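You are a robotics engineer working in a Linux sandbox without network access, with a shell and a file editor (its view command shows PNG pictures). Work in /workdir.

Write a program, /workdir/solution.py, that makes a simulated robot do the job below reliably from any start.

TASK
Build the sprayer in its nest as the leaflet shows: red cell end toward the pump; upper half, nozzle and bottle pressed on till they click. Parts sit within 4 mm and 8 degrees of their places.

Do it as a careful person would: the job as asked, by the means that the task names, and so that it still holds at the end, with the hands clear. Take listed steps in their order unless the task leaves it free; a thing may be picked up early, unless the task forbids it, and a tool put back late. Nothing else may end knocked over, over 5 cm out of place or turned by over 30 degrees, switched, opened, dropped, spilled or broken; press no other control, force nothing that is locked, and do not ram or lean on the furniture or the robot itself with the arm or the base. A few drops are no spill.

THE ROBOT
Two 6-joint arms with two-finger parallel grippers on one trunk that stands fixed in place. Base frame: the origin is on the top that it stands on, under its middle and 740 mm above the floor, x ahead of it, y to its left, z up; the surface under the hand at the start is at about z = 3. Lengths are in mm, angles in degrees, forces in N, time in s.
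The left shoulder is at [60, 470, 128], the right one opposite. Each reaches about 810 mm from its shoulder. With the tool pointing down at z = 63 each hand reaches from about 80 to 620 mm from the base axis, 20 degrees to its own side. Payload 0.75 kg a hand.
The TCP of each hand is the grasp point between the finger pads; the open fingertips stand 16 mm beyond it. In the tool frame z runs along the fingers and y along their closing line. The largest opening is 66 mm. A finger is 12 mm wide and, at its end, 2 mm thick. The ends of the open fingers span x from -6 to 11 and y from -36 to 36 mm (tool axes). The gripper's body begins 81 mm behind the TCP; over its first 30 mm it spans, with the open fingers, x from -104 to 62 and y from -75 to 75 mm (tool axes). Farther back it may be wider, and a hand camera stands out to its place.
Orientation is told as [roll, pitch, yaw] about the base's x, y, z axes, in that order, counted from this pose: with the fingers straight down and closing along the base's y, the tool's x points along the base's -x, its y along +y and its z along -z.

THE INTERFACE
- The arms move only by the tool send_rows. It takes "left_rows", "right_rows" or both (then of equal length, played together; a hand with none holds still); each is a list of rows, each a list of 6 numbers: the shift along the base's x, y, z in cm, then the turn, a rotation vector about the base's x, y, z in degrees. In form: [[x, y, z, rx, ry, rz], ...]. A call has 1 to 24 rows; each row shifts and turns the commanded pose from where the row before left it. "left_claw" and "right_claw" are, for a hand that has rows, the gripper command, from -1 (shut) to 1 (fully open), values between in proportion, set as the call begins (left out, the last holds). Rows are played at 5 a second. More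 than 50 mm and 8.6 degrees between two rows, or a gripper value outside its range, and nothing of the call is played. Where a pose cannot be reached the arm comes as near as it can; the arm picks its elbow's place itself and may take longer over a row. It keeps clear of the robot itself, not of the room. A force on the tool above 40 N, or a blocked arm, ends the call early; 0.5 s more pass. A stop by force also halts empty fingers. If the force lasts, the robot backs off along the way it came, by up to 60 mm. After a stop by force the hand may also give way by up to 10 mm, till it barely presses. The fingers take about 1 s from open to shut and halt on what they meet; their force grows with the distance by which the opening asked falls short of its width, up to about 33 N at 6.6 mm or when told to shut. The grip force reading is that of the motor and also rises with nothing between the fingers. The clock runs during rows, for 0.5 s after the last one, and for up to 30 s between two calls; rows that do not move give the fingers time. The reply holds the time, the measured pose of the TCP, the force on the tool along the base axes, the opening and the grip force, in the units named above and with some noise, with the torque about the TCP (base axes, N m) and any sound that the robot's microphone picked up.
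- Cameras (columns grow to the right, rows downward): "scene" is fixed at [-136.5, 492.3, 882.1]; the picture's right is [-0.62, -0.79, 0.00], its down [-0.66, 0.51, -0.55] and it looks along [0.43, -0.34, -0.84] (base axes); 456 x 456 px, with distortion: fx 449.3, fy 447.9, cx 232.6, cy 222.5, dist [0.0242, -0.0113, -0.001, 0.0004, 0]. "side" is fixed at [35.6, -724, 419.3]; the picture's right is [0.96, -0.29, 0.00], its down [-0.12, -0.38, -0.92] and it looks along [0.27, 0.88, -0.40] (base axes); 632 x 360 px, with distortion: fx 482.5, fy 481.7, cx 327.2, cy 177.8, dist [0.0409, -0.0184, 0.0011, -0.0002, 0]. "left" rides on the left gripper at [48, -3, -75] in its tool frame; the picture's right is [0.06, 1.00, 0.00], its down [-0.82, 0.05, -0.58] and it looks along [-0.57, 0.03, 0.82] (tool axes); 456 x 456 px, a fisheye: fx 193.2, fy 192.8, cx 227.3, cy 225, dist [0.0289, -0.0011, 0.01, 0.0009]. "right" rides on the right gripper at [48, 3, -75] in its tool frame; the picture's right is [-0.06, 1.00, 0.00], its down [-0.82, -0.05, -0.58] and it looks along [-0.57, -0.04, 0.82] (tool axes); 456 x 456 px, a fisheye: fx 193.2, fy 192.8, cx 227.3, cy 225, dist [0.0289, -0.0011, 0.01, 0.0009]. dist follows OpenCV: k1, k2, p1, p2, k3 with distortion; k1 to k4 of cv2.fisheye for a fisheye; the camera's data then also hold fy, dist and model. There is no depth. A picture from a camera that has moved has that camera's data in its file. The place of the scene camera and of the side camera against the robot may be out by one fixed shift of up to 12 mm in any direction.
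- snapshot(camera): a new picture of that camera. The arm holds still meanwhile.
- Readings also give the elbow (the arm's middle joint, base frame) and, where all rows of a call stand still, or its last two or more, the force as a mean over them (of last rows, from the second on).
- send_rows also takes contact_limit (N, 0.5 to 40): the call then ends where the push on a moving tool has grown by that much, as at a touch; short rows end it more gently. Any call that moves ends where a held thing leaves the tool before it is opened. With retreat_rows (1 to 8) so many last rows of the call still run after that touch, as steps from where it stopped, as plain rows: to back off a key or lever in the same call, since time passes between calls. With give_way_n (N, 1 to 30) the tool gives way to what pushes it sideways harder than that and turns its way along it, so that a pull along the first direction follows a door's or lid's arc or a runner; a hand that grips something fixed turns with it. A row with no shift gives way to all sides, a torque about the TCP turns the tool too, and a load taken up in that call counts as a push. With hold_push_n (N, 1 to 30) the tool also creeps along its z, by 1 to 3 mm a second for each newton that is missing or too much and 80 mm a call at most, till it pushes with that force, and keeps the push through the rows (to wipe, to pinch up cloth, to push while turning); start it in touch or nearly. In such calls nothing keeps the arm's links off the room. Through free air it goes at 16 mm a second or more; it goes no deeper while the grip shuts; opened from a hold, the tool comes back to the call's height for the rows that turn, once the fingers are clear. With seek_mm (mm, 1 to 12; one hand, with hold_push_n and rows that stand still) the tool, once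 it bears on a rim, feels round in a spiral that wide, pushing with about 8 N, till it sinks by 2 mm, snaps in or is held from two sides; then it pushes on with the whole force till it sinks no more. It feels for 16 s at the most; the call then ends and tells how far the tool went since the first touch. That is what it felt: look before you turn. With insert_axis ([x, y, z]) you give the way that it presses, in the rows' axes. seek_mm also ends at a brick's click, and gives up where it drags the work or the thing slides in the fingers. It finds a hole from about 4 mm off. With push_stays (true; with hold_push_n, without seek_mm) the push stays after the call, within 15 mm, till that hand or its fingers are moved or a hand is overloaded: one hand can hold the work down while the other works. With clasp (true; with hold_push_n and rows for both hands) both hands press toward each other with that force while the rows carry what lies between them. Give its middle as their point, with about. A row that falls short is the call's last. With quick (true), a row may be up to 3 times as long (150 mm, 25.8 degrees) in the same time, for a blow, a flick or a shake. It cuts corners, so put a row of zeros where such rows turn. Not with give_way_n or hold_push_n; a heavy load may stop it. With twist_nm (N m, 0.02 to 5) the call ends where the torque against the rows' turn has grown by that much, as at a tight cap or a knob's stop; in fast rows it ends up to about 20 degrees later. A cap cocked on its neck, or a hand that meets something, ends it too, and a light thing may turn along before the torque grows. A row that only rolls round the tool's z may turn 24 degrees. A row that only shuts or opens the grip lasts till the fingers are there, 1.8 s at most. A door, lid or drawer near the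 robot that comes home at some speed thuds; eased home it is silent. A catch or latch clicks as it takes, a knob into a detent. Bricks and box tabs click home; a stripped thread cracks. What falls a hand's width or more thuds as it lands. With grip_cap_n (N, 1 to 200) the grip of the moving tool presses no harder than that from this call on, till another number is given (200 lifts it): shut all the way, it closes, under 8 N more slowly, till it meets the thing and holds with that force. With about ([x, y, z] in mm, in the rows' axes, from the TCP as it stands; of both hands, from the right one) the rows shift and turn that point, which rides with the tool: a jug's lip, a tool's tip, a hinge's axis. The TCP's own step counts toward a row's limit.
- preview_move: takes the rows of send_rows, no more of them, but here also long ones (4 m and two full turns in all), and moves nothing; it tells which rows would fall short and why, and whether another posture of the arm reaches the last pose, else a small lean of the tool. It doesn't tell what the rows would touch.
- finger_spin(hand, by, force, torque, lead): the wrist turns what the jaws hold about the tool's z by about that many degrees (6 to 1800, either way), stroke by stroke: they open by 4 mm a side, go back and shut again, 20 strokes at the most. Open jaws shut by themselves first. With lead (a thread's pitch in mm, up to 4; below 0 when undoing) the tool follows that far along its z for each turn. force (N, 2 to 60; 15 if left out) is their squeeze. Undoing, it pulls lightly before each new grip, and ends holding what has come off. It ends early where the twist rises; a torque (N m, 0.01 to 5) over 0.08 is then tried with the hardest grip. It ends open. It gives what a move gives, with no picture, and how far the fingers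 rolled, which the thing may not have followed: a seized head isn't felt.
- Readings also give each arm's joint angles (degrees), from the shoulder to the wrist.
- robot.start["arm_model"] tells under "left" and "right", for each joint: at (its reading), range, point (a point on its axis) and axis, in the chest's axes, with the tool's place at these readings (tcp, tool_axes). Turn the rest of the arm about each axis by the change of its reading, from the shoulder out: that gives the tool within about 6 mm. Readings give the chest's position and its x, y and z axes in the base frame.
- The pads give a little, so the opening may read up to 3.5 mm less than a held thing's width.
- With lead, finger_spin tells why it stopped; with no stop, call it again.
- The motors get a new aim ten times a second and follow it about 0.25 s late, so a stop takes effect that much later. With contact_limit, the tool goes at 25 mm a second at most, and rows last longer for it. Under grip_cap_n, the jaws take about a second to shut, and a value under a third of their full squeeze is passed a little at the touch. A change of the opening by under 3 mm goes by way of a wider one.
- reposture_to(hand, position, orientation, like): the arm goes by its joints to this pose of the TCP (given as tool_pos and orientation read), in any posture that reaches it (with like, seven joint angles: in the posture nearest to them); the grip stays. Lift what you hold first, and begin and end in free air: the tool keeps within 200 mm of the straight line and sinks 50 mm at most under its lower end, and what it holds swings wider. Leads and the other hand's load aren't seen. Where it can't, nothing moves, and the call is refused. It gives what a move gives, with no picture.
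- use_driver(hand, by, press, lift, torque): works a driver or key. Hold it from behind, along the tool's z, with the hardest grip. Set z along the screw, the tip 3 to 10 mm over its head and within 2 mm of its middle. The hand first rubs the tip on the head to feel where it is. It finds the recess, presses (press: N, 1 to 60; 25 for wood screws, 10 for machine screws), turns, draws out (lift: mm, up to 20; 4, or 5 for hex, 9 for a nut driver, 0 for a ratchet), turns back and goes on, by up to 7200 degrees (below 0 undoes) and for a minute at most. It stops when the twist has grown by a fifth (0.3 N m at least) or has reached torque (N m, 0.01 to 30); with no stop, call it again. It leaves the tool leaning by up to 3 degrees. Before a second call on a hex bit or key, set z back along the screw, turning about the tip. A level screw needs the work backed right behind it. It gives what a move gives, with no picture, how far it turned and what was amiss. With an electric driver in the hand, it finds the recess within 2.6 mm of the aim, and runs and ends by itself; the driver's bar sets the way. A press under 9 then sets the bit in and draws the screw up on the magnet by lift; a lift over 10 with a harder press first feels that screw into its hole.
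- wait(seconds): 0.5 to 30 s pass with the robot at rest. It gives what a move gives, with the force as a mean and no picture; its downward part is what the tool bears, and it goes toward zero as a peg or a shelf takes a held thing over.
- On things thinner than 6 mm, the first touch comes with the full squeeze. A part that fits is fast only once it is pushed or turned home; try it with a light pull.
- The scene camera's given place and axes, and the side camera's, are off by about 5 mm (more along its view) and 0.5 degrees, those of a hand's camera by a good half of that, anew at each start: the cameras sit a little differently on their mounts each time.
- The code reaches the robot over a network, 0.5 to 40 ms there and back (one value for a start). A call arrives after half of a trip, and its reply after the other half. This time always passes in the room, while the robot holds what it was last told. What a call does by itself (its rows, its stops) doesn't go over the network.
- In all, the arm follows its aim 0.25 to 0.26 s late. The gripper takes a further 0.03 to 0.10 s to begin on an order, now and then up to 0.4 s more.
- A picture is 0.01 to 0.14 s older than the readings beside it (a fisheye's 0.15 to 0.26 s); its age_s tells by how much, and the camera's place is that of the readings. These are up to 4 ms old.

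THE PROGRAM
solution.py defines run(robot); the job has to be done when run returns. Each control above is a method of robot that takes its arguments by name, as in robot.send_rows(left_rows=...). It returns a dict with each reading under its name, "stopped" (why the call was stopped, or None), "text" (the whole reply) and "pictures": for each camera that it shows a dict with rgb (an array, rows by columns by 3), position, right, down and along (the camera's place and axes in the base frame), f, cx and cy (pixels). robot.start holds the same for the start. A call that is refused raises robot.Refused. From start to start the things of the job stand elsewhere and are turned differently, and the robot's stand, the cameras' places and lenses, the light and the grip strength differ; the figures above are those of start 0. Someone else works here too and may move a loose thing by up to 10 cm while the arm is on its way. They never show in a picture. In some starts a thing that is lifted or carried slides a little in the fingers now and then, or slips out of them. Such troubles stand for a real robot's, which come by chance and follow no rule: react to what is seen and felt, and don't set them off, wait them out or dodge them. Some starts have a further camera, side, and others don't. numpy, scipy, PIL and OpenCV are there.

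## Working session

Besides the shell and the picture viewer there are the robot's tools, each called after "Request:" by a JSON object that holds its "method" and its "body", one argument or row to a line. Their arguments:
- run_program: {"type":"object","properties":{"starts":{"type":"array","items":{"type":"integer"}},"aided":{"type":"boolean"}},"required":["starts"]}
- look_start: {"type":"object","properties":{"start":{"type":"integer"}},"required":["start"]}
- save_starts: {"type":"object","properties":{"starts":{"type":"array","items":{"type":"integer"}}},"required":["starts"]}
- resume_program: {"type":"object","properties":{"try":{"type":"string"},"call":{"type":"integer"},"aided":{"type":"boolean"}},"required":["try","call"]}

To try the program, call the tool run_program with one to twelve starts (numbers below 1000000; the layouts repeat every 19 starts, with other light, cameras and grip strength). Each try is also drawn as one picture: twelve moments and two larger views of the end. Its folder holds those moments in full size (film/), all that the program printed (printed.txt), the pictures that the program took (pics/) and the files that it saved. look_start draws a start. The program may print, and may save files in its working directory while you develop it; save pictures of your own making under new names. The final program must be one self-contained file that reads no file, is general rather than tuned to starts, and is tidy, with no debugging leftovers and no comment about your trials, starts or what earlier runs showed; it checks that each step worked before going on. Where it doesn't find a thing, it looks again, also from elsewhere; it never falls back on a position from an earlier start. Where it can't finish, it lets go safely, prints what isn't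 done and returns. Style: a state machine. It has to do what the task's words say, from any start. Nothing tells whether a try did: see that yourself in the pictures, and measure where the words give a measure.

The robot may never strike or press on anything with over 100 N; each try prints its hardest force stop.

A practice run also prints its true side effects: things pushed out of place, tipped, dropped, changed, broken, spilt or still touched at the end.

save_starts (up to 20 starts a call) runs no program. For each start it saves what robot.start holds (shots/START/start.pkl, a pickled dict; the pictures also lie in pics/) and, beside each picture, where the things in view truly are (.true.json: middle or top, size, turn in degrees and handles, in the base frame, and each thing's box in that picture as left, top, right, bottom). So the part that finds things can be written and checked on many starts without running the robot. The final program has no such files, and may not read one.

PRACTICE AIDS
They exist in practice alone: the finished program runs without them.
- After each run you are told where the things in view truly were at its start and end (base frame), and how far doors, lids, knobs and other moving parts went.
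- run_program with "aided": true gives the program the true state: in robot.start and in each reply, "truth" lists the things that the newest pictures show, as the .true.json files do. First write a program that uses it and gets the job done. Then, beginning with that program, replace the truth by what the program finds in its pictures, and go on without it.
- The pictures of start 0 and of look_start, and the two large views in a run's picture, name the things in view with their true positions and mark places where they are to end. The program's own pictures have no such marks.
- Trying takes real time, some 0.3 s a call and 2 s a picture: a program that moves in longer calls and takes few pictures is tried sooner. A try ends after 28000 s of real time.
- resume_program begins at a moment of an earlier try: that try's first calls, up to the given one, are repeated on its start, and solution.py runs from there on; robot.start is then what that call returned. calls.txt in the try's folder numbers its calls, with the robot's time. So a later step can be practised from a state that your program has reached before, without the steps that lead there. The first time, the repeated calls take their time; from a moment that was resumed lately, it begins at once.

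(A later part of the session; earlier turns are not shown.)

```bash
cd /workdir; cat src/f_cell.py
```

```text
# ---------------------------------------------------------------- the workplace: looking, travelling, gripping

class Bench:
    """Both arms and what is known of the things on the table."""

    CRUISE, WALL, STAND = 95, 392, 55
    OUTLOOKS = [(0, 10), (-140, -50), (-160, -190), (20, -190), (20, -400), (-140, -330), (110, -90), (-130, 130),
                (-70, 280), (80, 250), (220, 300), (200, 440), (-70, 430), (-200, 280), (60, -540), (-120, -500)]
    NEAR_STAND = [(90, 0), (30, -150), (30, 150), (40, -300), (40, 300)]

    def __init__(self, robot):
        self.robot, self.world = robot, World()
        self.arms = [Arm(robot, side, self.world) for side in ('left', 'right')]
        self.nest = self.world.add('nest', NEST_AND_TRAY)
        self.things = {name: self.world.add(name, part.shape) for name, part in PARTS.items()}
        for name, thing in self.things.items():
            thing.part, thing.bite, thing.tried = PARTS[name], 0.0, []
            if thing.part.axis is not None:
                thing.freedom[3 + thing.part.axis] = 0
        self.lower, self.upper = self.things['lower half'], self.things['upper half']
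        self.cell, self.pump = self.things['cell'], self.things['pump']
        self.cell.bed, self.lower.least = self.lower, 0.12
        self.seated, self.leaflet_end = [], 180

    # ---- seeing

    def calibrate(self, arm, view):
        """Find where the camera sits against the fingers."""
        best, fingers = (0.7, None), arm.fingers
        for start in np.vstack([np.zeros(3), 8 * np.eye(3), -8 * np.eye(3), box(-6, 6, -6, 6, -7, 7)]):
            self.world.suppose(fingers, frame(start), (3, 3, 4, 0.2, 0.2, 0.2), arm)
            found, _ = self.world.fit(view, arm, [fingers])[fingers]
            best = max(best, (found, fingers.own), key=lambda option: option[0])
            if best[0] > 0.92:
                break
        if best[1] is not None:
            arm.mount = inv(best[1]) @ arm.mount
        self.world.suppose(fingers, np.eye(4), np.zeros(6), arm)
        view.pose = arm.pose() @ arm.mount
        return best[1] is not None

    def orient(self, arm, view, enough=0.8):
        """Find the nest afresh in a picture, and with it how far the arm's readings are out."""
        view.pose = arm.pose() @ arm.mount
        _, pose = view.spot(self.nest.shape, frame(), self.blocker(view, [arm.fingers]), (-6, 7), 1)[0]
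        memo, hints, known = self.world.memo(), {self.nest: inv(view.pose) @ pose}, self.nest.known
        if not known:
            self.world.suppose(self.nest, frame(pose[:3, 3]), (40, 40, 0, 0, 0, 1))
        self.world.cov[arm.slot[:6], arm.slot[:6]] += 1
        found, visible = self.world.fit(view, arm, [self.nest], hints)[self.nest]
        dbg('   orient', arm.side, round(found, 2), round(visible, 2), self.nest.own[:2, 3])  #DEV
        if found > enough and visible > 0.15:
            return True
        self.world.recall(memo)
        self.nest.known = known
        return False

    def study(self, arm, view, *things):
        """Fit these things and the fixed ones to a picture; give those that it bears out, with their scores.

        The lower half is left as it was last seen when the upper half, which looks the same, is in question.
        """
        anchors = [self.nest] + [self.lower] * (self.lower in self.seated and self.upper not in things)
        fitted = [thing for thing in dict.fromkeys(anchors + list(things)) if thing.known]
        memo = self.world.memo()
        scores = self.world.fit(view, arm, fitted)
        if scores[self.nest][0] < 0.55 and scores[self.nest][1] > 0.22:
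            self.world.recall(memo)
            self.orient(arm, view)
            memo, scores = self.world.memo(), self.world.fit(view, arm, fitted)
        for thing in fitted[1:]:
            glimpsed = scores[thing][1] < 0.25 or norm(thing.pose[:3, 3] - view.pose[:3, 3]) > 280
            if glimpsed and thing not in things or scores[thing][0] > (0.75 if thing in things else 0.45):
                continue
            before, best, enough = memo, self.world.memo(), max(scores[thing][0] + 0.15, 0.6)
            for swing in (0, 6, -6, 12, -12, 19, -19, 26, -26, 34, -34):
                if swing and (not thing.holder or scores[thing][0] > 0.6):
                    break
                self.world.recall(before)
                if thing.holder:
                    self.world.loosen(thing, np.full(6, 3 if thing in (self.lower, self.upper) else 1))
                    self.world.hinge(thing, swing, 6)
                else:
                    self.world.loosen(thing, (5, 5, 4, 6, 6, 7) if thing in things else np.full(6, 3))
                wide, again = self.world.memo(), self.world.fit(view, arm, fitted)
                if again[thing][0] > enough:
                    dbg('   widened', thing.name, swing, np.round(scores[thing], 2), np.round(again[thing], 2))  #DEV
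                    memo, best, scores, enough = wide, self.world.memo(), again, again[thing][0]
            self.world.recall(best)
        dbg('   look', len(self.robot.log) - 1, arm.side[0], ' '.join('%s %.2f/%.2f' % (t.name, *scores[t]) for t in fitted if scores[t][1]))  #DEV
        self.robot.note(view)  #DEV
        seen = [thing for thing in fitted if scores[thing][0] > 0.45]
        if any(scores[thing][1] and thing not in seen for thing in fitted):
            self.world.recall(memo)
            self.world.fit(view, arm, seen)
        return {thing: scores[thing][0] for thing in seen if thing not in things or not self.mark(view, thing) < 0.3}

    def reverse(self, arm, view, thing, enough):
        """Believe that a part lies end for end, if its outline then scores more than this."""
        memo = self.world.memo()
        self.world.suppose(thing, moved(thing.pose, (0, 0, 0, 0, 0, 180)), np.full(6, 2))
        if self.world.fit(view, arm, [thing])[thing][0] > enough:
            return True
        self.world.recall(memo)
        return False

    def mark(self, view, thing):
        """How clearly a part shows what tells it from others and end from end; nan where that is hidden."""
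        if thing.part.mark is None or thing.holder or thing in self.seated:
            return np.nan
        return thing.part.mark(view, thing.pose, self.blocker(view, [arm.fingers for arm in self.arms]))

    def look(self, arm, *things):
        return self.study(arm, arm.snap(), *things)

    def blocker(self, view, things):
        """A test for which points in space are hidden by these things or by the leaflet, or lie off the table."""
        def blocked(points):
            x, y, _ = carry(inv(self.nest.own), points).T
            hidden = ((x > 175) & (y < self.leaflet_end - 20) & (y > -410) | (x > self.WALL + 25)) & self.nest.known
            for thing in things:
                back = inv(thing.pose)
                hidden |= (thing.shape.pierced(carry(back, view.pose[:3, 3]), carry(back, points), 1.5) < 1).any(1)
            return hidden
        return blocked

    def others(self, thing):
        return [other for other in self.things.values() if other.known and other is not thing and not other.holder]

    def relief(self, points, bodies):
        """The height of the highest of some (shape, pose) bodies, or of the table, under each point."""
        points = points * [1, 1, 0]
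        eye, height = points.mean(0) + [0, 0, 1e4], np.zeros(len(points))
        for shape, pose in bodies:
            back = inv(pose)
            height = np.maximum(height, 1e4 * (1 - shape.pierced(carry(back, eye), carry(back, points)).min(1)))
        return height

    def recognise(self, arm, view, thing, anywhere=False):
        """Try the likely poses of a part in a picture. If none holds, gives the best place for a closer look."""
        part, eye, half = thing.part, view.pose[:3, 3], thing in (self.lower, self.upper)
        blocked = self.blocker(view, [arm.fingers] + [other for other in self.others(thing) if not anywhere])
        heights = (3, 34) if anywhere and thing is self.upper else (3,)
        guesses = [(*guess, height) for height in heights
                   for guess in view.spot(part.shape, raised(part.rest, height), blocked)]
        lead, last = None, thing.own
        for merit, pose, height in sorted(guesses, key=lambda guess: -guess[0])[:6]:
            if merit < 0.42:
                break
            ground = np.median(self.relief(carry(pose, part.shape.points), [(self.nest.shape, self.nest.own)]))
            lift = max(ground - height, -3)
            pose = moved(pose, (eye - pose[:3, 3]) * lift / (eye[2] - pose[2, 3]))
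            doubt = np.maximum((8, 8, 1.5, 1, 1, 4) if half else (4, 4, 4, 5, 5, 6), 5 * anywhere)
            poses = [pose] + [moved(pose, (0, 0, 0, 0, 0, 180))] * (part.axis is not None)
            poses.sort(key=lambda option: -option[:3, 0] @ last[:3, 0])
            for pose in poses + (self.tipped(thing, pose, eye) if half and anywhere and merit > 0.55 else []):
                memo = self.world.memo()
                self.world.suppose(thing, pose, doubt)
                found, visible = self.world.fit(view, arm, [thing])[thing]
                mark = self.mark(view, thing) if part.mark else 2
                dbg('   guess', len(self.robot.log) - 1, thing.name, '%.2f' % merit, thing.own[:3, 3].round(), round(heading(thing.own)), '%.2f/%.2f mark %.1f' % (found, visible, mark))  #DEV
                if found > 0.65 and visible > 0.6 and mark > 1 and norm(thing.own[:3, 3] - eye) < 1.35 * eye[2]:
                    self.bound_leaflet(thing)
                    return None
                if lead is None and found > 0.6 and not mark < 0.4:
                    lead = carry(thing.own, part.shape.points.mean(0))
                self.world.recall(memo)
        thing.known, thing.own = False, last
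        return lead

    def tipped(self, thing, pose, eye):
        """Poses that look much like a level one, but with one side resting on something."""
        middle = thing.shape.points.mean(0)
        sight = eye - carry(pose, middle)
        return [moved(pose, sight * 8 / sight[2]) @ frame(middle, tip) @ frame(-middle)
                for tip in ((0, 9, 0), (0, -9, 0), (9, 0, 0), (-9, 0, 0))]

    def bound_leaflet(self, thing):
        """The leaflet's stand cannot reach to where a housing half lies."""
        x, y, _ = carry(inv(self.nest.own) @ thing.pose, thing.shape.points).T
        if thing in (self.lower, self.upper) and y.min() > 0:
            self.leaflet_end = (y[x > 205] + 10).min(initial=self.leaflet_end)

    def search(self, thing):
        """Look for a part where it was last seen, then all over the table, then once more from other angles.

        Gives the arm that saw it, or None.
        """
        last = carry(thing.own, thing.shape.points.mean(0))
        places = [carry(self.nest.own, (x, y, 0)) for x, y in self.OUTLOOKS]
        places.sort(key=lambda place: norm(place - last))
        places += [np.array([x, y, 0.0]) for x, y in self.NEAR_STAND]
        for distance, turn in ((220, 0), (190, 50)):
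            queue, followed = [last] + places, []
            while queue:
                place = queue.pop(0)
                close = thing not in (self.lower, self.upper) and any(place is lead for lead in followed)
                arm, view = self.peer(place, 150 if close else distance, turn)
                if arm is None:
                    continue
                self.study(arm, view)
                for other in [other for other in self.things.values() if not other.known and other is not thing]:
                    if other not in self.seated:
                        self.recognise(arm, view, other)
                lead = self.recognise(arm, view, thing)
                if not thing.known and (turn or place is last):
                    lead = self.recognise(arm, view, thing, anywhere=True)
                if thing.known:
                    return arm
                if lead is not None and len(followed) < 6 and all(norm(lead - old) > 30 for old in followed):
                    followed.append(lead)
                    queue.insert(0, lead)
        return None

    # ---- travelling

    def intrusion(self, points):
        """How deep points lie in the room of the leaflet behind the nest, of the wall, or of the robot's stand."""
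        x, y, z = carry(inv(self.nest.own), points).T
        depth = np.min([x - 145 - 0.5 * z, self.leaflet_end - y, y + 430, 290 - z], 0)
        depth = np.maximum(depth, 3 * (points[:, 0] - self.nest.own[0, 3] - self.WALL)) * self.nest.known
        depth = np.maximum(depth, 5 * (np.where(z < 75, 65, 40) - np.hypot(points[:, 0].clip(0), points[:, 1])))
        for arm in self.arms:
            depth = np.maximum(depth, np.minimum(95 - norm(points[:, :2] - arm.pivots[0, :2]), 190 - z))
        return max(depth.max(), 0)

    def cramped(self, tool, load=None):
        """How far the hand, and what it carries, would reach into room that is better left alone."""
        hand = carry(tool, HAND)
        points = hand if load is None else np.vstack([hand, carry(tool @ load.own, load.shape.points[::7])])
        return max(self.intrusion(points), 3 * (48 - hand[:, 2].min()))

    def above(self, arm, tool, height):
        """The posture over a pose at a height, drawn in toward the shoulder as far as the reach demands."""
        tool = raised(tool, max(height - tool[2, 3], 0))
        inward = np.r_[unit(arm.pivots[0, :2] - tool[:2, 3]), 0]
        for draw in range(0, 120, 8):
            q = arm.posture(moved(tool, inward * draw))
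            if q is not None:
                return q
        return arm.posture(tool) if height <= tool[2, 3] else None

    def hover(self, arm, tool, stride, **options):
        """Go straight to a pose in free air, or as near to it as the reach allows."""
        goal = self.above(arm, tool, 0)
        arm.follow(arm.line(arm.q, arm.q if goal is None else goal, stride), **options)

    def travel(self, arm, tool, opening=None, alone=True):
        """Go to a pose, or as nearly over it as the reach allows, by way of a safe height."""
        goal = self.above(arm, tool, 0)
        if goal is None:
            raise Trouble('a pose is out of the %s arm\'s reach' % arm.side)
        way, stops = gap(tool, arm.pose()), [arm.q, goal]
        if norm(way[:2]) > 25 or np.abs(goal - arm.q).max() > 15:
            if alone:
                self.make_way(arm)
            ends = [self.above(arm, end, self.CRUISE) for end in (arm.pose(), tool)]
            first, last = [stop if end is None else end for stop, end in zip(stops, ends)]
            stops = [arm.q, first, *self.detour(arm, first, last), last, goal]
        path = [q for a, b in zip(stops, stops[1:]) if b is goal or np.abs(a - b).max() > 0.3 for q in arm.line(a, b)]
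        arm.follow(path, still=2, opening=opening)

    def detour(self, arm, first, last):
        """Postures to pass through, if the straight way is cramped."""
        def worst(*stops):
            return max(self.cramped(arm.chain(q)[0], arm.held)
                       for a, b in zip(stops, stops[1:]) for q in arm.line(a, b, 60))

        def shifted(q, step):
            tool = moved(arm.chain(q)[0], step)
            return arm.solve(tool, q) if arm.posture(tool) is not None else None
        best, enough = (worst(first, last), []), max(worst(first, first), worst(last, last)) + 3
        middle = arm.line(first, last)
        for step in ((0, 0, 90), (-70, 0, 40), (0, 70, 70), (-70, 70, 50), (70, 0, 70), (0, -70, 70), (-130, 0, 50)):
            for stops in ([middle[len(middle) // 2]], [first, last], [first], [last]):
                if best[0] <= enough:
                    return best[1]
                stops = [shifted(q, np.array(step)) for q in stops]
                if all(q is not None for q in stops):
                    best = min(best, (worst(first, *stops, last), stops), key=lambda option: option[0])
        if best[0] > enough: dbg('   CRAMPED WAY', best[0], enough)  #DEV
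        return min(best, (worst(first, self.home(arm), last), [self.home(arm)]), key=lambda option: option[0])[1]

    def home(self, arm):
        return arm.posture(frame((250, 0.8 * arm.pivots[0, 1], 170)) @ DOWN)

    def send_home(self, arm):
        first = self.above(arm, arm.pose(), 130)
        first, last = arm.q if first is None else first, self.home(arm)
        stops = [arm.q, first, *self.detour(arm, first, last), last]
        arm.follow([q for a, b in zip(stops, stops[1:]) for q in arm.line(a, b)])

    def mate(self, arm):
        return self.arms[arm is self.arms[0]]

    def make_way(self, arm):
        """Send the other arm to its own side."""
        other = self.mate(arm)
        if abs(other.pose()[1, 3]) < 0.6 * abs(other.pivots[0, 1]) or other.pose()[2, 3] < 130:
            self.send_home(other)

    def outlook(self, arm, point, distance, slant, lean, turn=0.0):
        """The tool pose that has the camera look at a point from its shoulder's side, or None if it can't be taken."""
        out = point[:2] - arm.pivots[0, :2]
        bearing = frame((*point[:2], 10), (0, 0, math.atan2(out[1], out[0]) / RAD + turn))
        tool = bearing @ spin(y=-lean) @ DOWN
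        tool[:3, 3] = carry(bearing @ spin(y=-slant), (0, 0, distance)) - tool[:3, :3] @ arm.mount[:3, 3]
        return tool if tool[2, 3] > 70 and self.cramped(tool) < 5 and arm.posture(tool, 3) is not None else None

    def peer(self, point, distance, turn=0.0, wanted=0.0):
        """The arm that can look at a point on the table from most nearly the wanted slant, and its picture."""
        options = [(abs(slant - wanted) + norm(point[:2] - arm.pivots[0, :2]) / 30, arm, slant)
                   for arm in self.arms for slant in (0, 10, -10, 22, 30, 40, 50)]
        for _, arm, slant in sorted(options, key=lambda option: option[0]):
            tool = self.outlook(arm, point, distance, slant, max(slant - 8, 0), turn)
            if tool is not None:
                self.travel(arm, tool, opening=66)
                return arm, arm.snap()
        return None, None

    def survey(self, point, turn, *things, slant=0.0):
        """Look at some things round a point from above; give those that the picture bears out."""
        arm, view = self.peer(point, 190 - slant, turn, slant)
        return self.study(arm, view, *things) if arm else {}

    def post_lookout(self, arm, housing):
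        """Bring the other arm to where it sees the housing from beside this one, and give it; None if it can't."""
        other = self.mate(arm)
        point = carry(housing, (-30, 60 * np.sign(other.pivots[0, 1]), 0))
        for slant, distance in ((32, 210), (38, 230), (45, 250), (50, 300)):
            tool = self.outlook(other, point, distance, slant, slant)
            if tool is not None:
                gripper = np.vstack([HAND, box(0, 0, -40, 40, 16, 16)])
                mine, theirs = carry(arm.pose(), gripper), carry(tool, gripper)
                across = unit((mine.mean(0) - theirs.mean(0)) * [1, 1, 0])
                if (mine @ across).min() - (theirs @ across).max() > 20:
                    self.travel(other, tool, opening=66, alone=False)
                    return other
        return None

    # ---- gripping

    def walled(self, pose):
        """Whether a part in this pose lies in or on the housing in the nest."""
        return self.lower in self.seated and self.relief(pose[None, :3, 3], [(LOWER, self.lower.pose)])[0] > 0

    def surroundings(self, thing):
        return [(other.shape, other.pose) for other in self.others(thing) + [self.nest]]

    def buried(self, tool, gaps, bodies):
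        """How deep fingers that stand this far off the tool's axis would go into the table or into some bodies."""
        levels = ((15.4, (-2, 3, 8), 2.6), (7, (-7, 2, 12), 8), (0, (-10, 1, 13), 11))
        fingers = carry(tool, [[x, side * y, z] for side in (-1, 1) for z, xs, thick in levels
                               for x in xs for y in (*gaps, gaps[-1] + thick)])
        return max((self.relief(fingers, bodies) + 1 - fingers[:, 2]).max(), 0)

    def stubbed(self, thing, pose, grip, hold):
        """The cost of the fingers meeting what lies beside a part. In the housing they should open little."""
        walled = self.walled(pose)
        bodies = [(other.shape, other.pose) for other in self.others(thing) + [self.nest]
                  if not (other in self.seated and (walled or thing.part.entry is not None))]
        depth = self.buried(pose @ hold, grip.width / 2 + np.linspace(1.5, grip.room, 4), bodies)
        return max(min(2 * depth, 8), bool(walled and thing.part.drop) * (grip.room - 4))

    def plan(self, thing, start, target):
        """The least awkward way to take a thing from a pose to another, after its cost.

        A way is the arm, the grip, the tool's pose in the thing's frame and how far round a round thing the hand comes.
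        Ways like those that have failed cost more.
        """
        part, best = thing.part, (12, None)
        rolls = [(np.eye(4), 0)]
        if part.axis is not None:
            rolls += [(frame(turn=np.eye(3)[part.axis] * angle), 4) for angle in (20, -20)]
        options = [(cost + extra, grip, hold, roll)
                   for grip in part.grips for hold, cost in grip.tools() for roll, extra in rolls]
        back = np.zeros(3) if part.entry is None else -part.entry * part.free
        beside = [target @ frame(part.ledge[0])] if part.ledge else []
        for cost, grip, hold, roll in sorted(options, key=lambda option: option[0]):
            if cost < best[0]:
                cost += (self.cramped(start @ roll @ hold) + self.cramped(target @ hold)) / 4
            if cost < best[0]:
                cost += self.stubbed(thing, start @ roll, grip, hold)
            approaches = raised(start @ roll, 20), raised(target @ frame(back), part.free)
            for arm in self.arms if cost < best[0] else ():
                postures = [arm.posture(pose @ hold, 3) for pose in (start @ roll, target, *beside)]
                if any(q is None for q in postures) or any(arm.posture(pose @ hold, 1) is None for pose in approaches):
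                    continue
                total = cost + sum(max(50 - q[2], 0) / 20 + max(q[2] - 132, 0) / 5 + abs(q[5]) / 1000
                                   for q in postures[:2])
                total += max(46 - min(q[2] for q in postures[1:]), 0) / 2 * (part.entry is None)
                total += sum(2 for q in postures[:2] for old in thing.tried if np.abs(q - old).max() < 8)
                best = min(best, (total, (arm, grip, hold, roll)), key=lambda option: option[0])
        if best[1] and start is thing.own: dbg('   plan', thing.name, round(best[0], 1), best[1][0].side, best[1][1].point, best[1][1].room, 'lean', round(math.acos(min(1, -(start @ best[1][2])[2, 2])) / RAD), 'roll', gap(best[1][3], np.eye(4))[3:].sum().round())  #DEV
        return best

    def pinch(self, thing, arm, grip, hold, roll):
        """Close the fingers on a thing, looking at it on the way down."""
        def over(back):
            return thing.pose @ hold @ frame((0, 0, thing.bite - back))

        def sight():
            view = arm.snap()
            score = self.study(arm, view, thing).get(thing)
            if not score:
                thing.known = False
                raise Trouble('the %s is not where it was' % thing.name)
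            if thing.part.entry is not None and self.reverse(arm, view, thing, score + 0.08):
                raise Trouble('the %s lies the other way round' % thing.name)
        top = thing.shape.points[:, 2].max() - grip.point[2] + grip.bite
        thing.own = thing.own @ roll
        thing.tried.append(arm.posture(thing.pose @ hold))
        self.travel(arm, over(top + 30), opening=grip.width + 2 * grip.room)
        self.world.loosen(thing, (2, 2, 0.3, 0.3, 0.3, 2))
        sight()
        arm.go(over(top + 4), 15, still=2)
        sight()
        arm.settle(over(top + 4), 1.2)
        for back in np.linspace(top + 4, 0, math.ceil((top + 4) / 8) + 1)[1:]:
            if arm.force[2] > 14:
                raise Trouble('a finger meets something beside the %s' % thing.name)
            arm.go(over(back), 6, still=1, learn=0.3 * (back == 0))
        arm.settle(over(0), 0.9, (0.7, 0.7, 1, 0.3, 0.3, 0.3), 5)
        arm.ease(9, opening=0)
        own = inv(arm.pose()) @ thing.pose
        dbg('   gripped', thing.name, arm.opening, gap(own, inv(hold)).round(1))  #DEV
        if not grip.width - 4 < arm.opening < grip.width + 1.8:
            thing.bite = np.clip(thing.bite + (1 if arm.opening < grip.width else -1), -1.5, 1.5)
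            arm.play([], 6, opening=grip.width + 2 * grip.room)
            raise Trouble('the fingers did not close on the %s' % thing.name)
        own[1, 3] -= carry(own, grip.point)[1]
        self.world.suppose(thing, own, (1.5, 1.5, 1.5, 2, 2, 2), arm)
        arm.held, arm.grip, arm.hold = thing, grip, inv(own)
        thing.tried.pop()

    def watch(self, arm, lookout=None):
        """See how the held part lies in the fingers, with the hand's own camera or with the other one.

        A white part need not stand out against the housing.
        """
        thing = arm.held
        self.world.loosen(thing, (0.4, 0.4, 0.4, 1, 1, 0.7) if lookout else np.full(6, 0.3))
        self.world.hinge(thing, 0, 1)
        may_blend = thing.part.ledge and norm(thing.pose[:2, 3] - self.lower.pose[:2, 3]) < 115
        if arm.opening < arm.grip.width - 4.2 or not (thing in self.look(lookout or arm, thing) or may_blend):
            raise Trouble('the %s does not lie in the fingers as it should' % thing.name)
        if self.dangles(arm):
            raise Trouble('the %s has swung in the fingers' % thing.name)

    def dangles(self, arm):
        """Whether the held part has swung so far between the pads that it has to be taken afresh."""
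        swing = gap(inv(arm.held.own), arm.hold)[3:] * arm.held.freedom[3:]
        return not (arm.held.part.drop or arm.held.part.ledge) and norm(swing) > 14

    def carriage(self, arm):
        """The tool's pose in the held part's frame when that is put down; a dangling part rights itself as it lands."""
        return arm.hold if self.dangles(arm) else inv(arm.held.own)

    def point_at(self, point, first):
        """Bring shut fingertips to 8 mm over a point in the lower half's frame. Gives the arm that reaches, or None."""
        holds = [frame(point, (0, 0, yaw)) @ DOWN @ frame(-FINGERTIP) for yaw in (0, 45, -45, 90, -90)]
        for hold in holds:
            for arm in (first, self.mate(first)):
                tool = self.lower.pose @ hold
                if arm.posture(tool, 5) is not None and not self.cramped(tool):
                    self.travel(arm, raised(tool, 25), opening=0)
                    arm.play([], 4)
                    self.jostle()
                    self.look(arm)
                    tool = self.lower.pose @ hold
                    arm.go(moved(tool, arm.sweep(9)), 8, still=2)
                    arm.settle(moved(tool, arm.sweep(8)), 1.2)
                    return arm
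        return None

    def shove(self, arm, tool, way):
        """Lower shut fingertips to a pose, move them this way and lift them again."""
        arm.go(tool, 4, still=1, learn=0.3)
        arm.settle(tool, 1, (0.5, 0.5, 1, 0.3, 0.3, 0.3))
        arm.go(moved(tool, way), 2, still=2, learn=0)
        arm.ease()
        self.hover(arm, raised(arm.pose(), 10), 4, learn=0)
        self.hover(arm, raised(arm.pose(), 25), 15, still=4, opening=66)

    def jostle(self, slide=1.0):
        """Allow for the housing having slid in the nest at a touch."""
        self.world.loosen(self.lower, (slide, slide, 0.1, 0.1, 0.1, 0.5))

    def let_go(self, arm, room=4.0):
        """Stop pressing, open the fingers a little and draw the hand back."""
        if arm.held and not arm.held.part.drop:
            arm.ease()
        if arm.held:
            self.world.suppose(arm.held, arm.held.pose, (1.5, 1.5, 2, 2, 2, 2))
        arm.held = None
        arm.play([], 7, opening=arm.opening + 1 + 2 * room)
        self.hover(arm, arm.pose() @ frame((0, 0, -12)), 5, learn=0)
        self.hover(arm, arm.pose() @ frame((0, 0, -25)), 15, still=4, opening=66)
```

```bash
cd /workdir; sed -n 1,330p src/g_job.py
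```

```text
# ---------------------------------------------------------------- the job

class Job(Bench):
    """The state machine. Each state is a method that gives the next one, or raises Trouble."""

    PATIENCE, GROOVE = 11, 2.2

    def __init__(self, robot):
        super().__init__(robot)
        self.thing, self.arm, self.parking = self.nest, None, None
        self.stocked = [thing for thing in self.things.values() if thing.part.stock is not None]
        self.setbacks = dict.fromkeys(self.world.things, 0)
        self.inspected, self.verdicts, self.done = False, {}, False
        self.nudges, self.turns, self.rakes, self.centrings = 0, 0, 0, 0

    def run(self):
        state = self.take_bearings
        while state:
            dbg('STATE', state.__name__, self.thing.name, 'call', len(self.robot.log) - 1)  #DEV
            checkpoint(self, state.__name__)  #DEV
            try:
                state = state()
            except (Trouble, self.robot.Refused) as trouble:
                print('Setback:', trouble)
                dbg('SETBACK', trouble)  #DEV
                self.setbacks[self.thing] += 1
                onward = self.recover if self.setbacks[self.thing] <= self.PATIENCE else self.give_up
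                state = {self.give_up: self.withdraw, self.withdraw: None}.get(state, onward)

    # ---- where things belong

    def target(self, thing):
        if self.lower in self.seated and thing is not self.lower:
            return self.lower.pose @ thing.part.seat
        return self.nest.pose @ HOUSING_IN_NEST @ thing.part.seat

    def offset(self, thing):
        """How far a part is from its place, along and about its own axes."""
        return gap(inv(self.target(thing)) @ thing.pose, np.eye(4)) * thing.freedom

    def sits(self, thing, aside, proud, askew):
        """Whether the pictures put a part this near to its place."""
        off = self.offset(thing)
        dbg('   offset', thing.name, off.round(1), self.robot.rel(thing.name))  #DEV
        return norm(off[:2]) < aside and off[2] < proud and norm(off[3:]) < askew

    def latches(self):
        """The seated parts that should each have given one click."""
        return [thing for thing in self.seated if thing is self.upper or thing.part.entry is not None]

    def book(self, thing):
        """Count a part as seated."""
        self.seated.append(thing)
        if thing is self.lower:
            thing.freedom = np.array([1, 1, 0, 0, 0, 1.0])
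            level = frame((*thing.own[:2, 3], HOUSING_IN_NEST[2, 3]), (0, 0, heading(thing.own)))
            self.world.suppose(thing, level, np.ones(6))
        if thing is self.upper:
            self.upper.known, self.lower.shape = False, CLOSED

    def unbook(self, thing):
        """Count a part as lying loose about its seat."""
        self.seated.remove(thing)
        if thing is self.lower:
            thing.freedom, self.verdicts = np.ones(6), {}
        if thing is self.upper:
            self.lower.shape = LOWER
        self.world.suppose(thing, self.target(thing), np.full(6, 2))

    def miss(self, *things):
        """Count parts that are not seen in their seats as lost."""
        for self.thing in things:
            self.unbook(self.thing)
            self.thing.known = False
        raise Trouble('the %s has left its seat' % self.thing.name)

    def patch(self, thing, pose, margin):
        """Points that cover the ground under a thing and a margin round it."""
        low, high = thing.shape.points.min(0) - margin, thing.shape.points.max(0) + margin
        spread = [np.linspace(low[k], high[k], int((high[k] - low[k]) / 6) + 2) for k in range(3)]
        grid = np.stack(np.meshgrid(*spread), -1).reshape(-1, 3)
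        return np.unique((carry(pose, grid) * [1, 1, 0] / 6).round(), axis=0) * 6

    def in_the_way(self, thing):
        return self.relief(self.patch(thing, thing.pose, 20), [(LOWER, self.target(self.lower))]).max() > 0

    def free_places(self, thing, aside=0):
        """Poses in which a part can be put down on level ground, clear of everything else; the nearest first.

        There is also room for a hand that leans over this far to the part's left.
        """
        bodies = self.surroundings(thing) + [(LOWER, self.target(self.lower))]
        spots = [carry(self.nest.own, (x, y, 0)) for x in range(-200, 261, 25) for y in range(-150, 451, 25)]
        spots.sort(key=lambda spot: norm(spot - self.nest.own[:3, 3]) + 0.5 * norm(spot - thing.pose[:3, 3])
                   + 2 * max(230 - norm(spot), 0))
        aim = heading(self.target(thing))
        for spot in spots:
            if np.ptp(self.relief(spot + box(-18, 18, -18, 18, 0, 0), bodies)) < 0.5:
                for yaw in (aim, aim + 90, aim - 90, heading(thing.pose)):
                    pose = frame(spot, (0, 0, yaw)) @ thing.part.rest
                    points = self.patch(thing, pose, 22)
                    ground = self.relief(points, bodies)
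                    tallest = self.relief(points + aside * pose[:3, 1], bodies).max()
                    if np.ptp(ground) < 0.5 and ground[0] < 10 and tallest < 14 and not self.intrusion(points):
                        yield raised(pose, ground[0])

    def relay(self, thing, roll=0):
        """The best free place to put a part down at, rolled that far, on its way to its seat: cost, way and pose."""
        best = 12, None, None
        for number, pose in enumerate(itertools.islice(self.free_places(thing, -1.6 * roll), 60)):
            onward = self.plan(thing, pose, self.target(thing))[0] + number / 30
            if onward < best[0]:
                cost, way = self.plan(thing, thing.pose, pose @ spin(x=roll))
                best = min(best, (cost + onward, way, pose), key=lambda option: option[0])
            if best[0] < 1 + number / 8:
                break
        return best

    def place_within_reach(self, arm):
        """A free place that the arm can reach with what it holds, or None; a nozzle or bottle goes back on the tray."""
        part = arm.held.part
        cradle = [] if part.entry is None else [self.nest.own @ part.stock]
        poses = itertools.chain(cradle, itertools.islice(self.free_places(arm.held), 200))
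        for pose in poses:
            tool = pose @ self.carriage(arm)
            if arm.posture(tool, 3) is not None and self.cramped(tool) < 20:
                return pose
        return None

    def wedged(self, thing):
        """Whether this is a cell or pump outside the housing that has to be rolled out before it can be gripped."""
        if not (thing.known and thing.part.drop) or self.walled(thing.pose) or self.rakes > 5:
            return False
        return (len(thing.tried) > 1 or self.plan(thing, thing.pose, thing.pose)[0] > 7) and any(self.strokes(thing))

    def strokes(self, thing):
        """Ways for shut fingertips to roll a round part over free ground: cost, arm, first pose of the tool, stroke."""
        bodies, radius = self.surroundings(thing), thing.shape.points[:, 2].max()
        for side in (90, -90):
            onward, length = frame(thing.pose[:3, 3], (0, 0, heading(thing.pose) + side)), 0
            while length < 45 and np.ptp(self.relief(
                    self.patch(thing, moved(thing.pose, (length + 15) * onward[:3, 0]), 0), bodies)) < 0.5:
                length += 15
            end = moved(thing.pose, length * onward[:3, 0])
            then = self.plan(thing, end, end)[0] - length / 15 + norm(end[:3, 3] - self.nest.own[:3, 3]) / 100
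            for back, lean, yaw in itertools.product((8, 5, 2, -1) if length else (), (0, 20), (0, 90, 180, -90)):
                tool = onward @ frame((-radius - back, 0, 0), (0, lean, 0)) @ spin(z=yaw) @ DOWN @ frame(-FINGERTIP)
                lift = self.buried(tool, [0], bodies + [(thing.shape, thing.pose)])
                tool, stroke = raised(tool, lift), (back + length) * onward[:3, 0]
                cost = then + lift + (lean - back) / 20 + self.cramped(tool) / 4
                for arm in self.arms if lift < radius - 1.5 and self.cramped(tool) < 20 else ():
                    if all(arm.posture(moved(tool, step), 2) is not None for step in ((0, 0, 0), (0, 0, 25), stroke)):
                        yield cost, arm, tool, stroke

    # ---- steps that several states share

    def holding(self, height, shift=(0, 0, 0)):
        """The tool pose that has the held part at a height over its place, shifted along its own axes."""
        return raised(self.target(self.thing) @ frame(shift), height) @ inv(self.thing.own)

    def run_up(self, thing, back, height=0.3, aside=0.0):
        """The tool pose that has a held nozzle or bottle this far short of its place, slewed to clear the stand."""
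        entry = thing.part.entry
        tip = entry * (thing.shape.points @ entry).max()
        shift = np.cross((0, 0, aside), entry) - entry * back + (0, 0, height)
        for slew in sorted(range(-20, 21), key=abs):
            pose = self.target(thing) @ frame(tip + shift, (0, 0, slew)) @ frame(-tip)
            if norm(carry(pose, thing.shape.points)[:, :2]).min() > self.STAND:
                break
        return pose @ inv(thing.own)

    def pick_up(self, way):
        self.arm = way[0]
        self.pinch(self.thing, *way)
        self.nudges, self.verdicts = 0, {}
        self.rise(self.arm)
        self.watch(self.arm)

    def rise(self, arm):
        """Lift the hand; a nozzle or bottle that is on the sprayer is first drawn off it."""
        thing = arm.held
        if thing and thing.part.entry is not None and norm(self.offset(thing)[:3]) < thing.part.free - 4:
            self.draw_off(arm)
        self.hover(arm, raised(arm.pose(), 10), 4, learn=0)
        self.hover(arm, raised(arm.pose(), max(70 - arm.pose()[2, 3], 0)), 15, still=2)

    def draw_off(self, arm):
        """Take the held nozzle or bottle back along its way on, till it is clear."""
        part = arm.held.part
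        if self.offset(arm.held)[:3] @ part.entry > -10:
            arm.go(self.run_up(arm.held, 12), 3, learn=0)
        arm.go(self.run_up(arm.held, part.free), 4, still=2, learn=0.3)

    def thrust(self, aside):
        """Line the held nozzle or bottle up and move it along its way on, till it clicks, is blocked or strays."""
        arm, thing, part = self.arm, self.thing, self.thing.part
        arm.settle(self.run_up(thing, part.free, aside=aside), 0.6, (1, 1, 1, 0.4, 0.4, 0.4))
        self.sits(thing, 0, 0, 0)  #DEV
        way, idle, free_sag = self.target(thing)[:3, :3] @ part.entry, None, arm.sag
        for back in np.r_[np.linspace(part.free, 3, round(part.free / 3))[1:], 1:-22:-2]:
            arm.go(self.run_up(thing, back, aside=aside), 5, still=2 + int(back < 2), learn=0.4 * (back > 2))
            dbg('   push', self.offset(thing).round(1), arm.force.round(1))  #DEV
            idle, ahead = arm.force if idle is None else idle, self.offset(thing)[:3] @ part.entry
            stray = norm(np.cross(gap(self.run_up(thing, -ahead, aside=aside), arm.pose())[:3], way))
            if (idle - arm.force) @ way > 13 or ahead > 8 or stray > 4.6 or self.world.clicks != len(self.latches()):
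                break
        arm.sag = free_sag
        self.jostle(2.5)

    def tap(self, shift, lookout=None):
        """Line the held part up over its seat and lower it till it touches. A groove is looked at from beside it."""
        arm, thing, ledge = self.arm, self.thing, self.thing.part.ledge
        weight, height = (1, 1, 0.25, *[0.2 if ledge else 1.3] * 3), 7 if ledge else 8
        if self.offset(thing)[2] < thing.part.free - 2:
            arm.go(raised(arm.pose(), thing.part.free + 2 - self.offset(thing)[2]), 5, still=1, learn=0)
        arm.go(self.holding(thing.part.free, (*ledge[0][:2], shift[2]) if ledge else shift), 8, still=2)
        self.watch(arm, lookout)
        if ledge:
            arm.go(self.holding(thing.part.free, shift), 5, still=2, learn=0.3)
        else:
            arm.settle(self.holding(thing.part.free, shift), 1.5, weight)
            arm.go(moved(self.holding(0, shift), arm.sweep(height)), 5, still=2, learn=0.3)
            self.watch(arm, lookout)
        arm.settle(moved(self.holding(0, shift), arm.sweep(height)), 0.5 if ledge else 0.6, weight)
        arm.touch_down(max(self.offset(thing)[2], height) + 10, 5)
        self.jostle()

    def bring(self, shift=(0, 0, 0)):
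        """Carry the held part to just over its seat."""
        self.travel(self.arm, self.holding(self.thing.part.free + 22, shift))
        lookout = self.post_lookout(self.arm, self.target(self.thing)) if self.thing is self.upper else None
        if lookout:
            self.world.loosen(self.thing, np.full(6, 1.5))
        self.watch(self.arm, lookout)
        self.hover(self.arm, self.holding(self.thing.part.free + 9, np.divide(shift, 2)), 12, still=2)
        return lookout

    def seating(self):
        """The state that takes the held part on."""
        part = self.thing.part
        if self.parking is not None:
            return self.park
        if self.thing is self.upper:
            return self.close
        return self.push if part.entry is not None else self.slot if part.ledge else self.bed if part.drop else self.lay

    def afresh(self):
        """The state that follows with empty hands. After trouble with an inner part, the housing is looked over."""
        inner = self.lower in self.seated and (self.thing.part.drop or self.thing.part.ledge)
        return self.inspect if inner and self.setbacks[self.thing] else self.choose

    # ---- states

    def take_bearings(self):
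        """Calibrate both hand cameras on their fingers and on the nest."""
        views = {}
        for arm in self.arms:
            arm.sync()
            for _ in range(4):
                views[arm] = arm.snap()
                if self.calibrate(arm, views[arm]):
                    break
                arm.go(moved(arm.pose(), (-30, 0, 0)), still=3, opening=66)
            else:
                views[arm] = arm.snap()
        for arm in reversed(self.arms):
            inward = -np.sign(arm.pivots[0, 1])
            for y, enough in ((-130, 0.87), (0, 0.82), (-250, 0.75), (100, 0.7), (None, 0.65)):
                if self.orient(arm, views[arm], enough) or y is None:
                    break
                self.travel(arm, frame((self.nest.own[0, 3] + 20 if self.nest.known else 240, inward * y, 200)) @ DOWN)
                views[arm] = arm.snap()
        if not self.nest.known:
            raise Trouble('the nest was not found')
        for thing in self.things.values():
            thing.own = self.nest.own @ frame((0, 280 * (thing in (self.lower, self.upper)), 0))
        return self.choose

    def choose(self):
        """Take the leaflet's next part; but first clear the nest, and look the inside over before it is closed."""
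        for thing in self.stocked:
            self.world.suppose(thing, self.nest.own @ thing.part.stock, (1, 1, 0.3, 0.5, 0.5, 1))
        if self.world.clicks < len(self.latches()):
            return self.press
        todo = [thing for thing in self.things.values() if thing not in self.seated]
        if not todo:
            return self.review
        self.thing, self.parking = todo[0], None
        if self.thing is self.upper and not self.inspected:
            if not self.upper.known:
                return self.find
            return self.move_aside if self.in_the_way(self.upper) else self.inspect
        if self.thing is self.lower and self.lower.known:
            for thing in (self.cell, self.pump, self.upper):
                if thing not in self.seated and (not thing.known or self.in_the_way(thing)):
                    self.thing = thing
                    return self.rake if self.wedged(thing) else self.move_aside if thing.known else self.find
        if not self.thing.known:
            return self.find
        return self.rake if self.wedged(self.thing) else self.unroll if self.thing is self.pump else self.fetch

    def find(self):
        """Find the part; a lower half, cell or pump that lies about its seat may not have to be taken up again."""
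        thing, self.arm = self.thing, self.search(self.thing)
        if self.arm is None:
            print('The %s was not found.' % thing.name)
            return self.give_up
        due = thing is self.lower or self.lower in self.seated and thing.part.drop
        return self.check if due and thing not in self.verdicts and self.sits(thing, 6, 9, 16) else self.choose

    def rake(self):
        """Roll the cell or pump sideways with shut fingertips, to where it can be gripped."""
        thing, self.rakes = self.thing, self.rakes + 1
        _, self.arm, tool, stroke = min(self.strokes(thing), key=lambda option: option[0])
        dbg('   rake', self.arm.side, carry(tool, FINGERTIP) - thing.pose[:3, 3], tool[:3, 1:3].T.round(1).tolist(), stroke)  #DEV
        tool = inv(thing.pose) @ tool
        self.travel(self.arm, raised(thing.pose @ tool, 25), opening=40)
        if thing in self.look(self.arm, thing):
            self.arm.play([], 5, opening=0)
            self.shove(self.arm, thing.pose @ tool, stroke)
            thing.own, thing.tried = moved(thing.own, stroke), []
        thing.known = False
        return self.choose

    def unroll(self):
        """See how far the pump has rolled about its axis; if it has, pick it up to be set down one facet back."""
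        pump, rolls, merits = self.pump, np.arange(-150, 181, 30), np.zeros(12)
        for spot in ((55, 45, 0), (55, -45, 0), (90, 0, 0)):
```

```bash
cd /workdir; sed -n 330,640p src/g_job.py
```

```text
        for spot in ((55, 45, 0), (55, -45, 0), (90, 0, 0)):
            arm, view = self.peer(carry(pump.pose, spot), 140)
            if arm and pump in self.study(arm, view, pump):
                merits += [pipes(view, pump.pose @ spin(x=roll), self.blocker(view, [arm.fingers])) for roll in rolls]
            dbg('   rolls', merits.round().astype(int), self.robot.rel('pump'))  #DEV
            if np.diff(np.sort(merits))[-1] > 35:
                break
        if merits.max() > merits[rolls == 0] + 20 and self.turns < 12:
            back = -30 * np.sign(rolls[merits.argmax()])
            _, way, self.parking = self.relay(pump, back)
            if way:
                self.pick_up(way)
                pump.own, self.turns = pump.own @ spin(x=-back), self.turns + 1
                return self.park
        return self.fetch

    def fetch(self):
        """Pick the part up for its seat. A leaning hand sees little of a groove, so a free place between may pay."""
        thing = self.thing
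        self.stocked = [other for other in self.stocked if other is not thing]
        cost, way = self.plan(thing, thing.pose, self.target(thing))
        awkward = cost > (3 if thing.part.ledge else 5) and thing.part.entry is None
        rolled = thing is self.pump and way and way[3][1, 2]
        if rolled or awkward and self.relay(thing)[0] + 2 < min(cost, 11):
            return self.move_aside
        if way is None:
            thing.known = False
            raise Trouble('the %s lies where no hand can take it' % thing.name)
        self.pick_up(way)
        return self.seating()

    def move_aside(self):
        """Pick the part up for a free place from which it can go on to its seat."""
        _, way, self.parking = self.relay(self.thing)
        if way is None:
            self.thing.known = False
            raise Trouble('the %s cannot be moved to a free place' % self.thing.name)
        self.pick_up(way)
        return self.park

    def park(self):
        """Put the held part down at its free place."""
        arm, thing = self.arm, self.thing

        def tool(height):
            return raised(self.parking, height) @ self.carriage(arm)
        self.travel(arm, tool(65 if self.dangles(arm) else 30))
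        self.look(arm, thing)
        arm.go(tool(8), 8, still=2)
        arm.settle(tool(7), 1.5)
        arm.touch_down(25, 3)
        self.let_go(arm)
        self.world.suppose(thing, self.parking, (2, 2, 1, 1, 1, 2))
        return self.afresh()

    def lay(self):
        """Lower the lower half into the nest; where it does not go down, lift it, look and try again."""
        shift = np.zeros(3)
        self.bring()
        for _ in range(4):
            self.tap(shift)
            self.watch(self.arm)
            if self.sits(self.lower, 5, 6.5, 4):
                return self.release
            shift[:2] = np.clip(shift[:2] - 0.4 * self.offset(self.lower)[:2], -2, 2)
        raise Trouble('the lower half does not go down into the nest')

    def close(self):
        """Lower the upper half on to the lower one, under the other hand's camera, till it sinks over the plates.

        Seen end on, the half seems a little nearer than it is.
        """
        lookout = self.bring()
        aim = np.array([-0.6, 0.3 + (1.5 * np.sign(lookout.pivots[0, 1]) if lookout else 0), 0])
        self.inspected, shift = False, aim.copy()
        for attempt, probe in enumerate(np.outer((0, 0, -1.5, 1.3, -3, -1), (0, 1, 0))):
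            self.tap(shift + probe, lookout)
            if self.world.clicks > 0:
                return self.release
            self.watch(self.arm, lookout)
            if self.sits(self.upper, 4 + norm(probe), 4.7 if attempt < 5 else 8, 4):
                return self.release
            shift[:2] = np.clip(shift + 0.5 * (aim + probe - self.offset(self.upper)[:3]), aim - 2, aim + 2)[:2]
        raise Trouble('the upper half does not go down on the lower one')

    def bed(self):
        """Lower the cell or pump as far into its bed as the fingers can go, and let it settle."""
        arm, part = self.arm, self.thing.part
        self.bring()
        arm.go(self.holding(part.free), 8, still=2)
        self.watch(arm)
        arm.go(self.holding(part.drop + 1), 4, still=2, learn=0.3)
        self.watch(arm)
        arm.settle(self.holding(part.drop), 0.55, (1, 1, 0.4, 0.2, 0.2, 0.3))
        self.let_go(arm, 1.5)
        return self.check

    def nudge(self):
        """Push a cell or pump whose end has come to rest on a rim along its bed, till it drops in."""
        thing, off = self.thing, self.offset(self.thing)
        self.nudges += 1
        length, _, radius = thing.shape.points.max(0)
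        high_end = np.sign(off[0] - off[4])
        start = carry(thing.part.seat, (high_end * (length + 14), off[1], radius + 2.5))
        arm = self.point_at(start, self.arm)
        if arm:
            self.arm, tool = arm, moved(arm.pose(), carry(self.lower.pose, start) - carry(arm.pose(), FINGERTIP))
            self.shove(arm, tool, -14 * high_end * self.target(thing)[:3, 0])
        return self.check

    def slot(self):
        """Set the collar or a plate into its groove. Its height there is felt against that on the ground beside it."""
        arm, thing = self.arm, self.thing
        beside, step = thing.part.ledge
        across = unit(np.array(beside))
        self.bring(13 * across)
        for _ in range(2):
            self.tap(np.add(beside, (0, 0, 2)))
            if self.offset(thing)[2] < step + 2.5:
                break
        on_ledge, before, shift = arm.q, arm.q, 0.7 * across * np.sign(across @ thing.part.seat[:3, 3])

        def height(q):
            return (arm.pose(q) @ thing.own)[2, 3]
        for attempt, probe in enumerate(np.outer((0, 0, -1.3, 1.3, 0), across)):
            shift[2] = np.clip(height(on_ledge) - step - self.target(thing)[2, 3], -2.5, 4)
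            self.tap(shift + probe)
            self.watch(arm)
            proud, sunk = height(arm.q) - height(on_ledge) + step, height(before) - height(arm.q)
            dbg('   felt', round(proud, 2), round(sunk, 2))  #DEV
            off = self.offset(thing)[:3]
            signs = [abs(proud) < 0.8, attempt > 0 and abs(sunk - self.GROOVE) < 0.75,
                     abs(off @ across) < 1.2, off[2] < 2.3]
            if self.sits(thing, 3.2, 8, 10) and sum(signs) > 1 and (attempt or abs(proud) < 1.3):
                return self.release
            before = arm.q
            shift[:2] = np.clip(shift + 0.45 * (probe - off), -3, 3)[:2]
        raise Trouble('the %s does not go down into its groove' % thing.name)

    def push(self):
        """Push the held nozzle or bottle on till it clicks; one that meets a rim is drawn back and lined up again."""
        arm, thing, part = self.arm, self.thing, self.thing.part
        self.travel(arm, self.run_up(thing, part.free, 30))
        self.watch(arm)
        self.hover(arm, self.run_up(thing, part.free, 10), 10, still=2)
        self.watch(arm)
        arm.settle(self.run_up(thing, part.free, 8), 1)
        for probe in (0, 1.5, -1.5):
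            self.draw_off(arm)
            if self.world.clicks == len(self.latches()):
                self.watch(arm)
                self.thrust(probe)
            if self.world.clicks > len(self.latches()):
                return self.release
            if self.world.clicks < len(self.latches()):
                raise Trouble('a latch has come undone')
        raise Trouble('the %s does not click' % thing.name)

    def release(self):
        """Let go of a part that is in its place."""
        self.let_go(self.arm)
        return self.check

    def check(self):
        """See that the part that was let go lies in its seat. A click is proof enough."""
        thing = self.thing
        self.jostle()
        self.world.suppose(thing, self.target(thing), (2.5, 2.5, 3, 6, 6, 4) if thing.part.drop else np.full(6, 2))
        if thing is self.upper or thing.part.entry is not None:
            self.book(thing)
            return self.press if thing is self.upper else self.choose
        limits = (5, 4, 2.6) if thing is self.lower else (4.2, 2.7, 7) if thing.part.drop else (3.5, 5.5, 7)
        seen = self.look(self.arm, thing) if thing is not self.lower else {}
        for turn, enough in ((0, 0.8 if thing.part.ledge else 1), (40, 0.6), (-40, 0.6), (None, 0.55)):
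            if seen.get(thing, 0) > enough and self.sits(thing, *limits):
                self.book(thing)
                self.verdicts[thing] = True
                return self.choose if self.lower in seen else self.inspect
            if turn is not None:
                middle = carry(thing.pose, thing.shape.points.mean(0))
                seen = self.survey(middle, turn, thing, slant=22 * bool(thing.part.drop))
        thing.known = thing in seen
        if thing.known and thing.part.drop and self.nudges < 2 and self.sits(thing, 6, 9, 16):
            return self.nudge
        self.verdicts[thing] = False
        raise Trouble('the %s does not lie in its seat' % thing.name)

    def inspect(self):
        """See that the lower half still lies in the nest and, before it is closed, that all parts still lie in it."""
        closing, housing_seen = self.thing is self.upper, False
        doubted = [thing for thing in self.seated
                   if closing and thing is not self.lower and not self.verdicts.get(thing)]
        for turn, y in ((0, 10), (40, -50), (-40, 60)):
            for thing in doubted:
                self.world.suppose(thing, self.target(thing), np.full(6, 1.5))
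            seen = self.survey(carry(self.lower.pose, (-35, y, 0)), turn, *doubted)
            if seen.get(self.lower, 0) > 0.55:
                housing_seen = True
                doubted = [thing for thing in doubted
                           if seen.get(thing, 0) < 0.55 or not self.sits(thing, 4.5, 3.5 if thing.part.drop else 5.5, 8)]
                if not doubted:
                    self.inspected = closing
                    return self.choose
        return self.miss(*doubted if housing_seen else [self.lower])

    def press(self):
        """Press the upper half home with shut fingertips, for more rounds if it clicks but springs back.

        If a click is still missing then, the last latch is done over.
        """
        self.thing, before, takes = self.upper, self.world.clicks, False
        for number, point in enumerate(3 * PRESS_POINTS):
            arm = self.point_at(point, self.arm) if takes or number < len(PRESS_POINTS) else None
            if arm:
                self.arm = arm
                arm.touch_down(18, 16)
                takes |= self.world.clicks > before
                self.hover(arm, raised(arm.pose(), 25), 8, learn=0)
                if self.world.clicks >= min(before + 1, len(self.latches())):
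                    return self.choose
        self.thing = self.latches()[-1]
        self.unbook(self.thing)
        raise Trouble('the %s has not clicked' % self.thing.name)

    def review(self):
        """Look the finished sprayer over."""
        outer = [self.things['nozzle'], self.things['bottle']]
        doubted = list(outer)
        for turn in (0, 40, -40):
            self.jostle(1.5)
            for thing in outer:
                self.world.suppose(thing, self.target(thing), np.full(6, 1.5))
            seen = self.survey(carry(self.lower.pose, (-40, -30, 0)), turn, *outer)
            doubted = [thing for thing in doubted if not (thing in seen and self.sits(thing, 4, 4, 8))]
            if not doubted:
                self.done = self.sits(self.lower, 4, 1, 2.5)
                return self.withdraw if self.sits(self.lower, 1.5, 1, 2.5) or self.centrings > 1 else self.centre
        print('The %s has clicked, but is not seen in its place.' % doubted[0].name)
        return self.withdraw

    def centre(self):
        """Bring the sprayer to the middle of the nest's play, by closing the fingers where its handle belongs."""
        self.thing, self.centrings = self.lower, self.centrings + 1
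        way = self.plan(self.upper, self.target(self.lower), self.target(self.lower))[1]
        if way is None:
            return self.withdraw
        arm, grip, hold, _ = way

        def over(height):
            return raised(self.target(self.lower), height) @ hold
        self.travel(arm, over(40), opening=grip.width + 2 * grip.room)
        self.look(arm)
        arm.go(over(14), 10, still=2)
        self.look(arm)
        arm.go(over(0), 5, still=2, learn=0.3)
        arm.settle(over(0), 0.6, (1, 1, 0.6, 0.6, 0.6, 1.2))
        arm.play([], 8, opening=grip.width - 5)
        self.world.suppose(self.lower, self.target(self.lower), np.ones(6))
        self.let_go(arm)
        return self.choose

    def recover(self):
        """Get the hands free of whatever went wrong, and go on from what is left."""
        for arm in self.arms:
            arm.play([], 3)
            if arm.held and arm.opening < arm.grip.width - 4.2:
                self.world.suppose(arm.held, arm.held.pose, np.ones(6))
                arm.held.known, arm.held = False, None
            if arm.held and self.world.clicks > len(self.latches()):
                return self.release
            if arm.pose()[2, 3] < 65:
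                self.rise(arm)
        if not self.nest.known:
            return self.take_bearings
        self.jostle(2.5 * (self.lower in self.seated))
        if not (self.arm and self.arm.held):
            return self.afresh()
        undone = self.world.clicks < len(self.latches()) or self.thing is self.upper and not self.inspected
        if self.parking is None and (undone or self.dangles(self.arm) or self.setbacks[self.thing] % 3 == 0):
            self.parking = self.place_within_reach(self.arm)
            if self.thing is self.lower:
                self.cell.known = self.pump.known = False
        return self.seating()

    def give_up(self):
        """Put down what is held."""
        for arm in self.arms:
            if arm.held and self.world.clicks <= len(self.latches()):
                self.rise(arm)
                self.arm, self.thing, self.parking = arm, arm.held, self.place_within_reach(arm)
                if self.parking is not None:
                    self.park()
        return self.withdraw

    def withdraw(self):
        """Say what is not done, let go and take both hands away."""
        todo = [name for name, thing in self.things.items() if thing not in self.seated]
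        lacking = ', '.join(todo) or 'not all parts hold or sit well'
        print('The sprayer is built.' if self.done else 'Not done: ' + lacking)
        for arm in self.arms:
            if arm.held:
                arm.touch_down(120, 3)
                self.let_go(arm)
        for arm in self.arms:
            self.send_home(arm)
        return None
```

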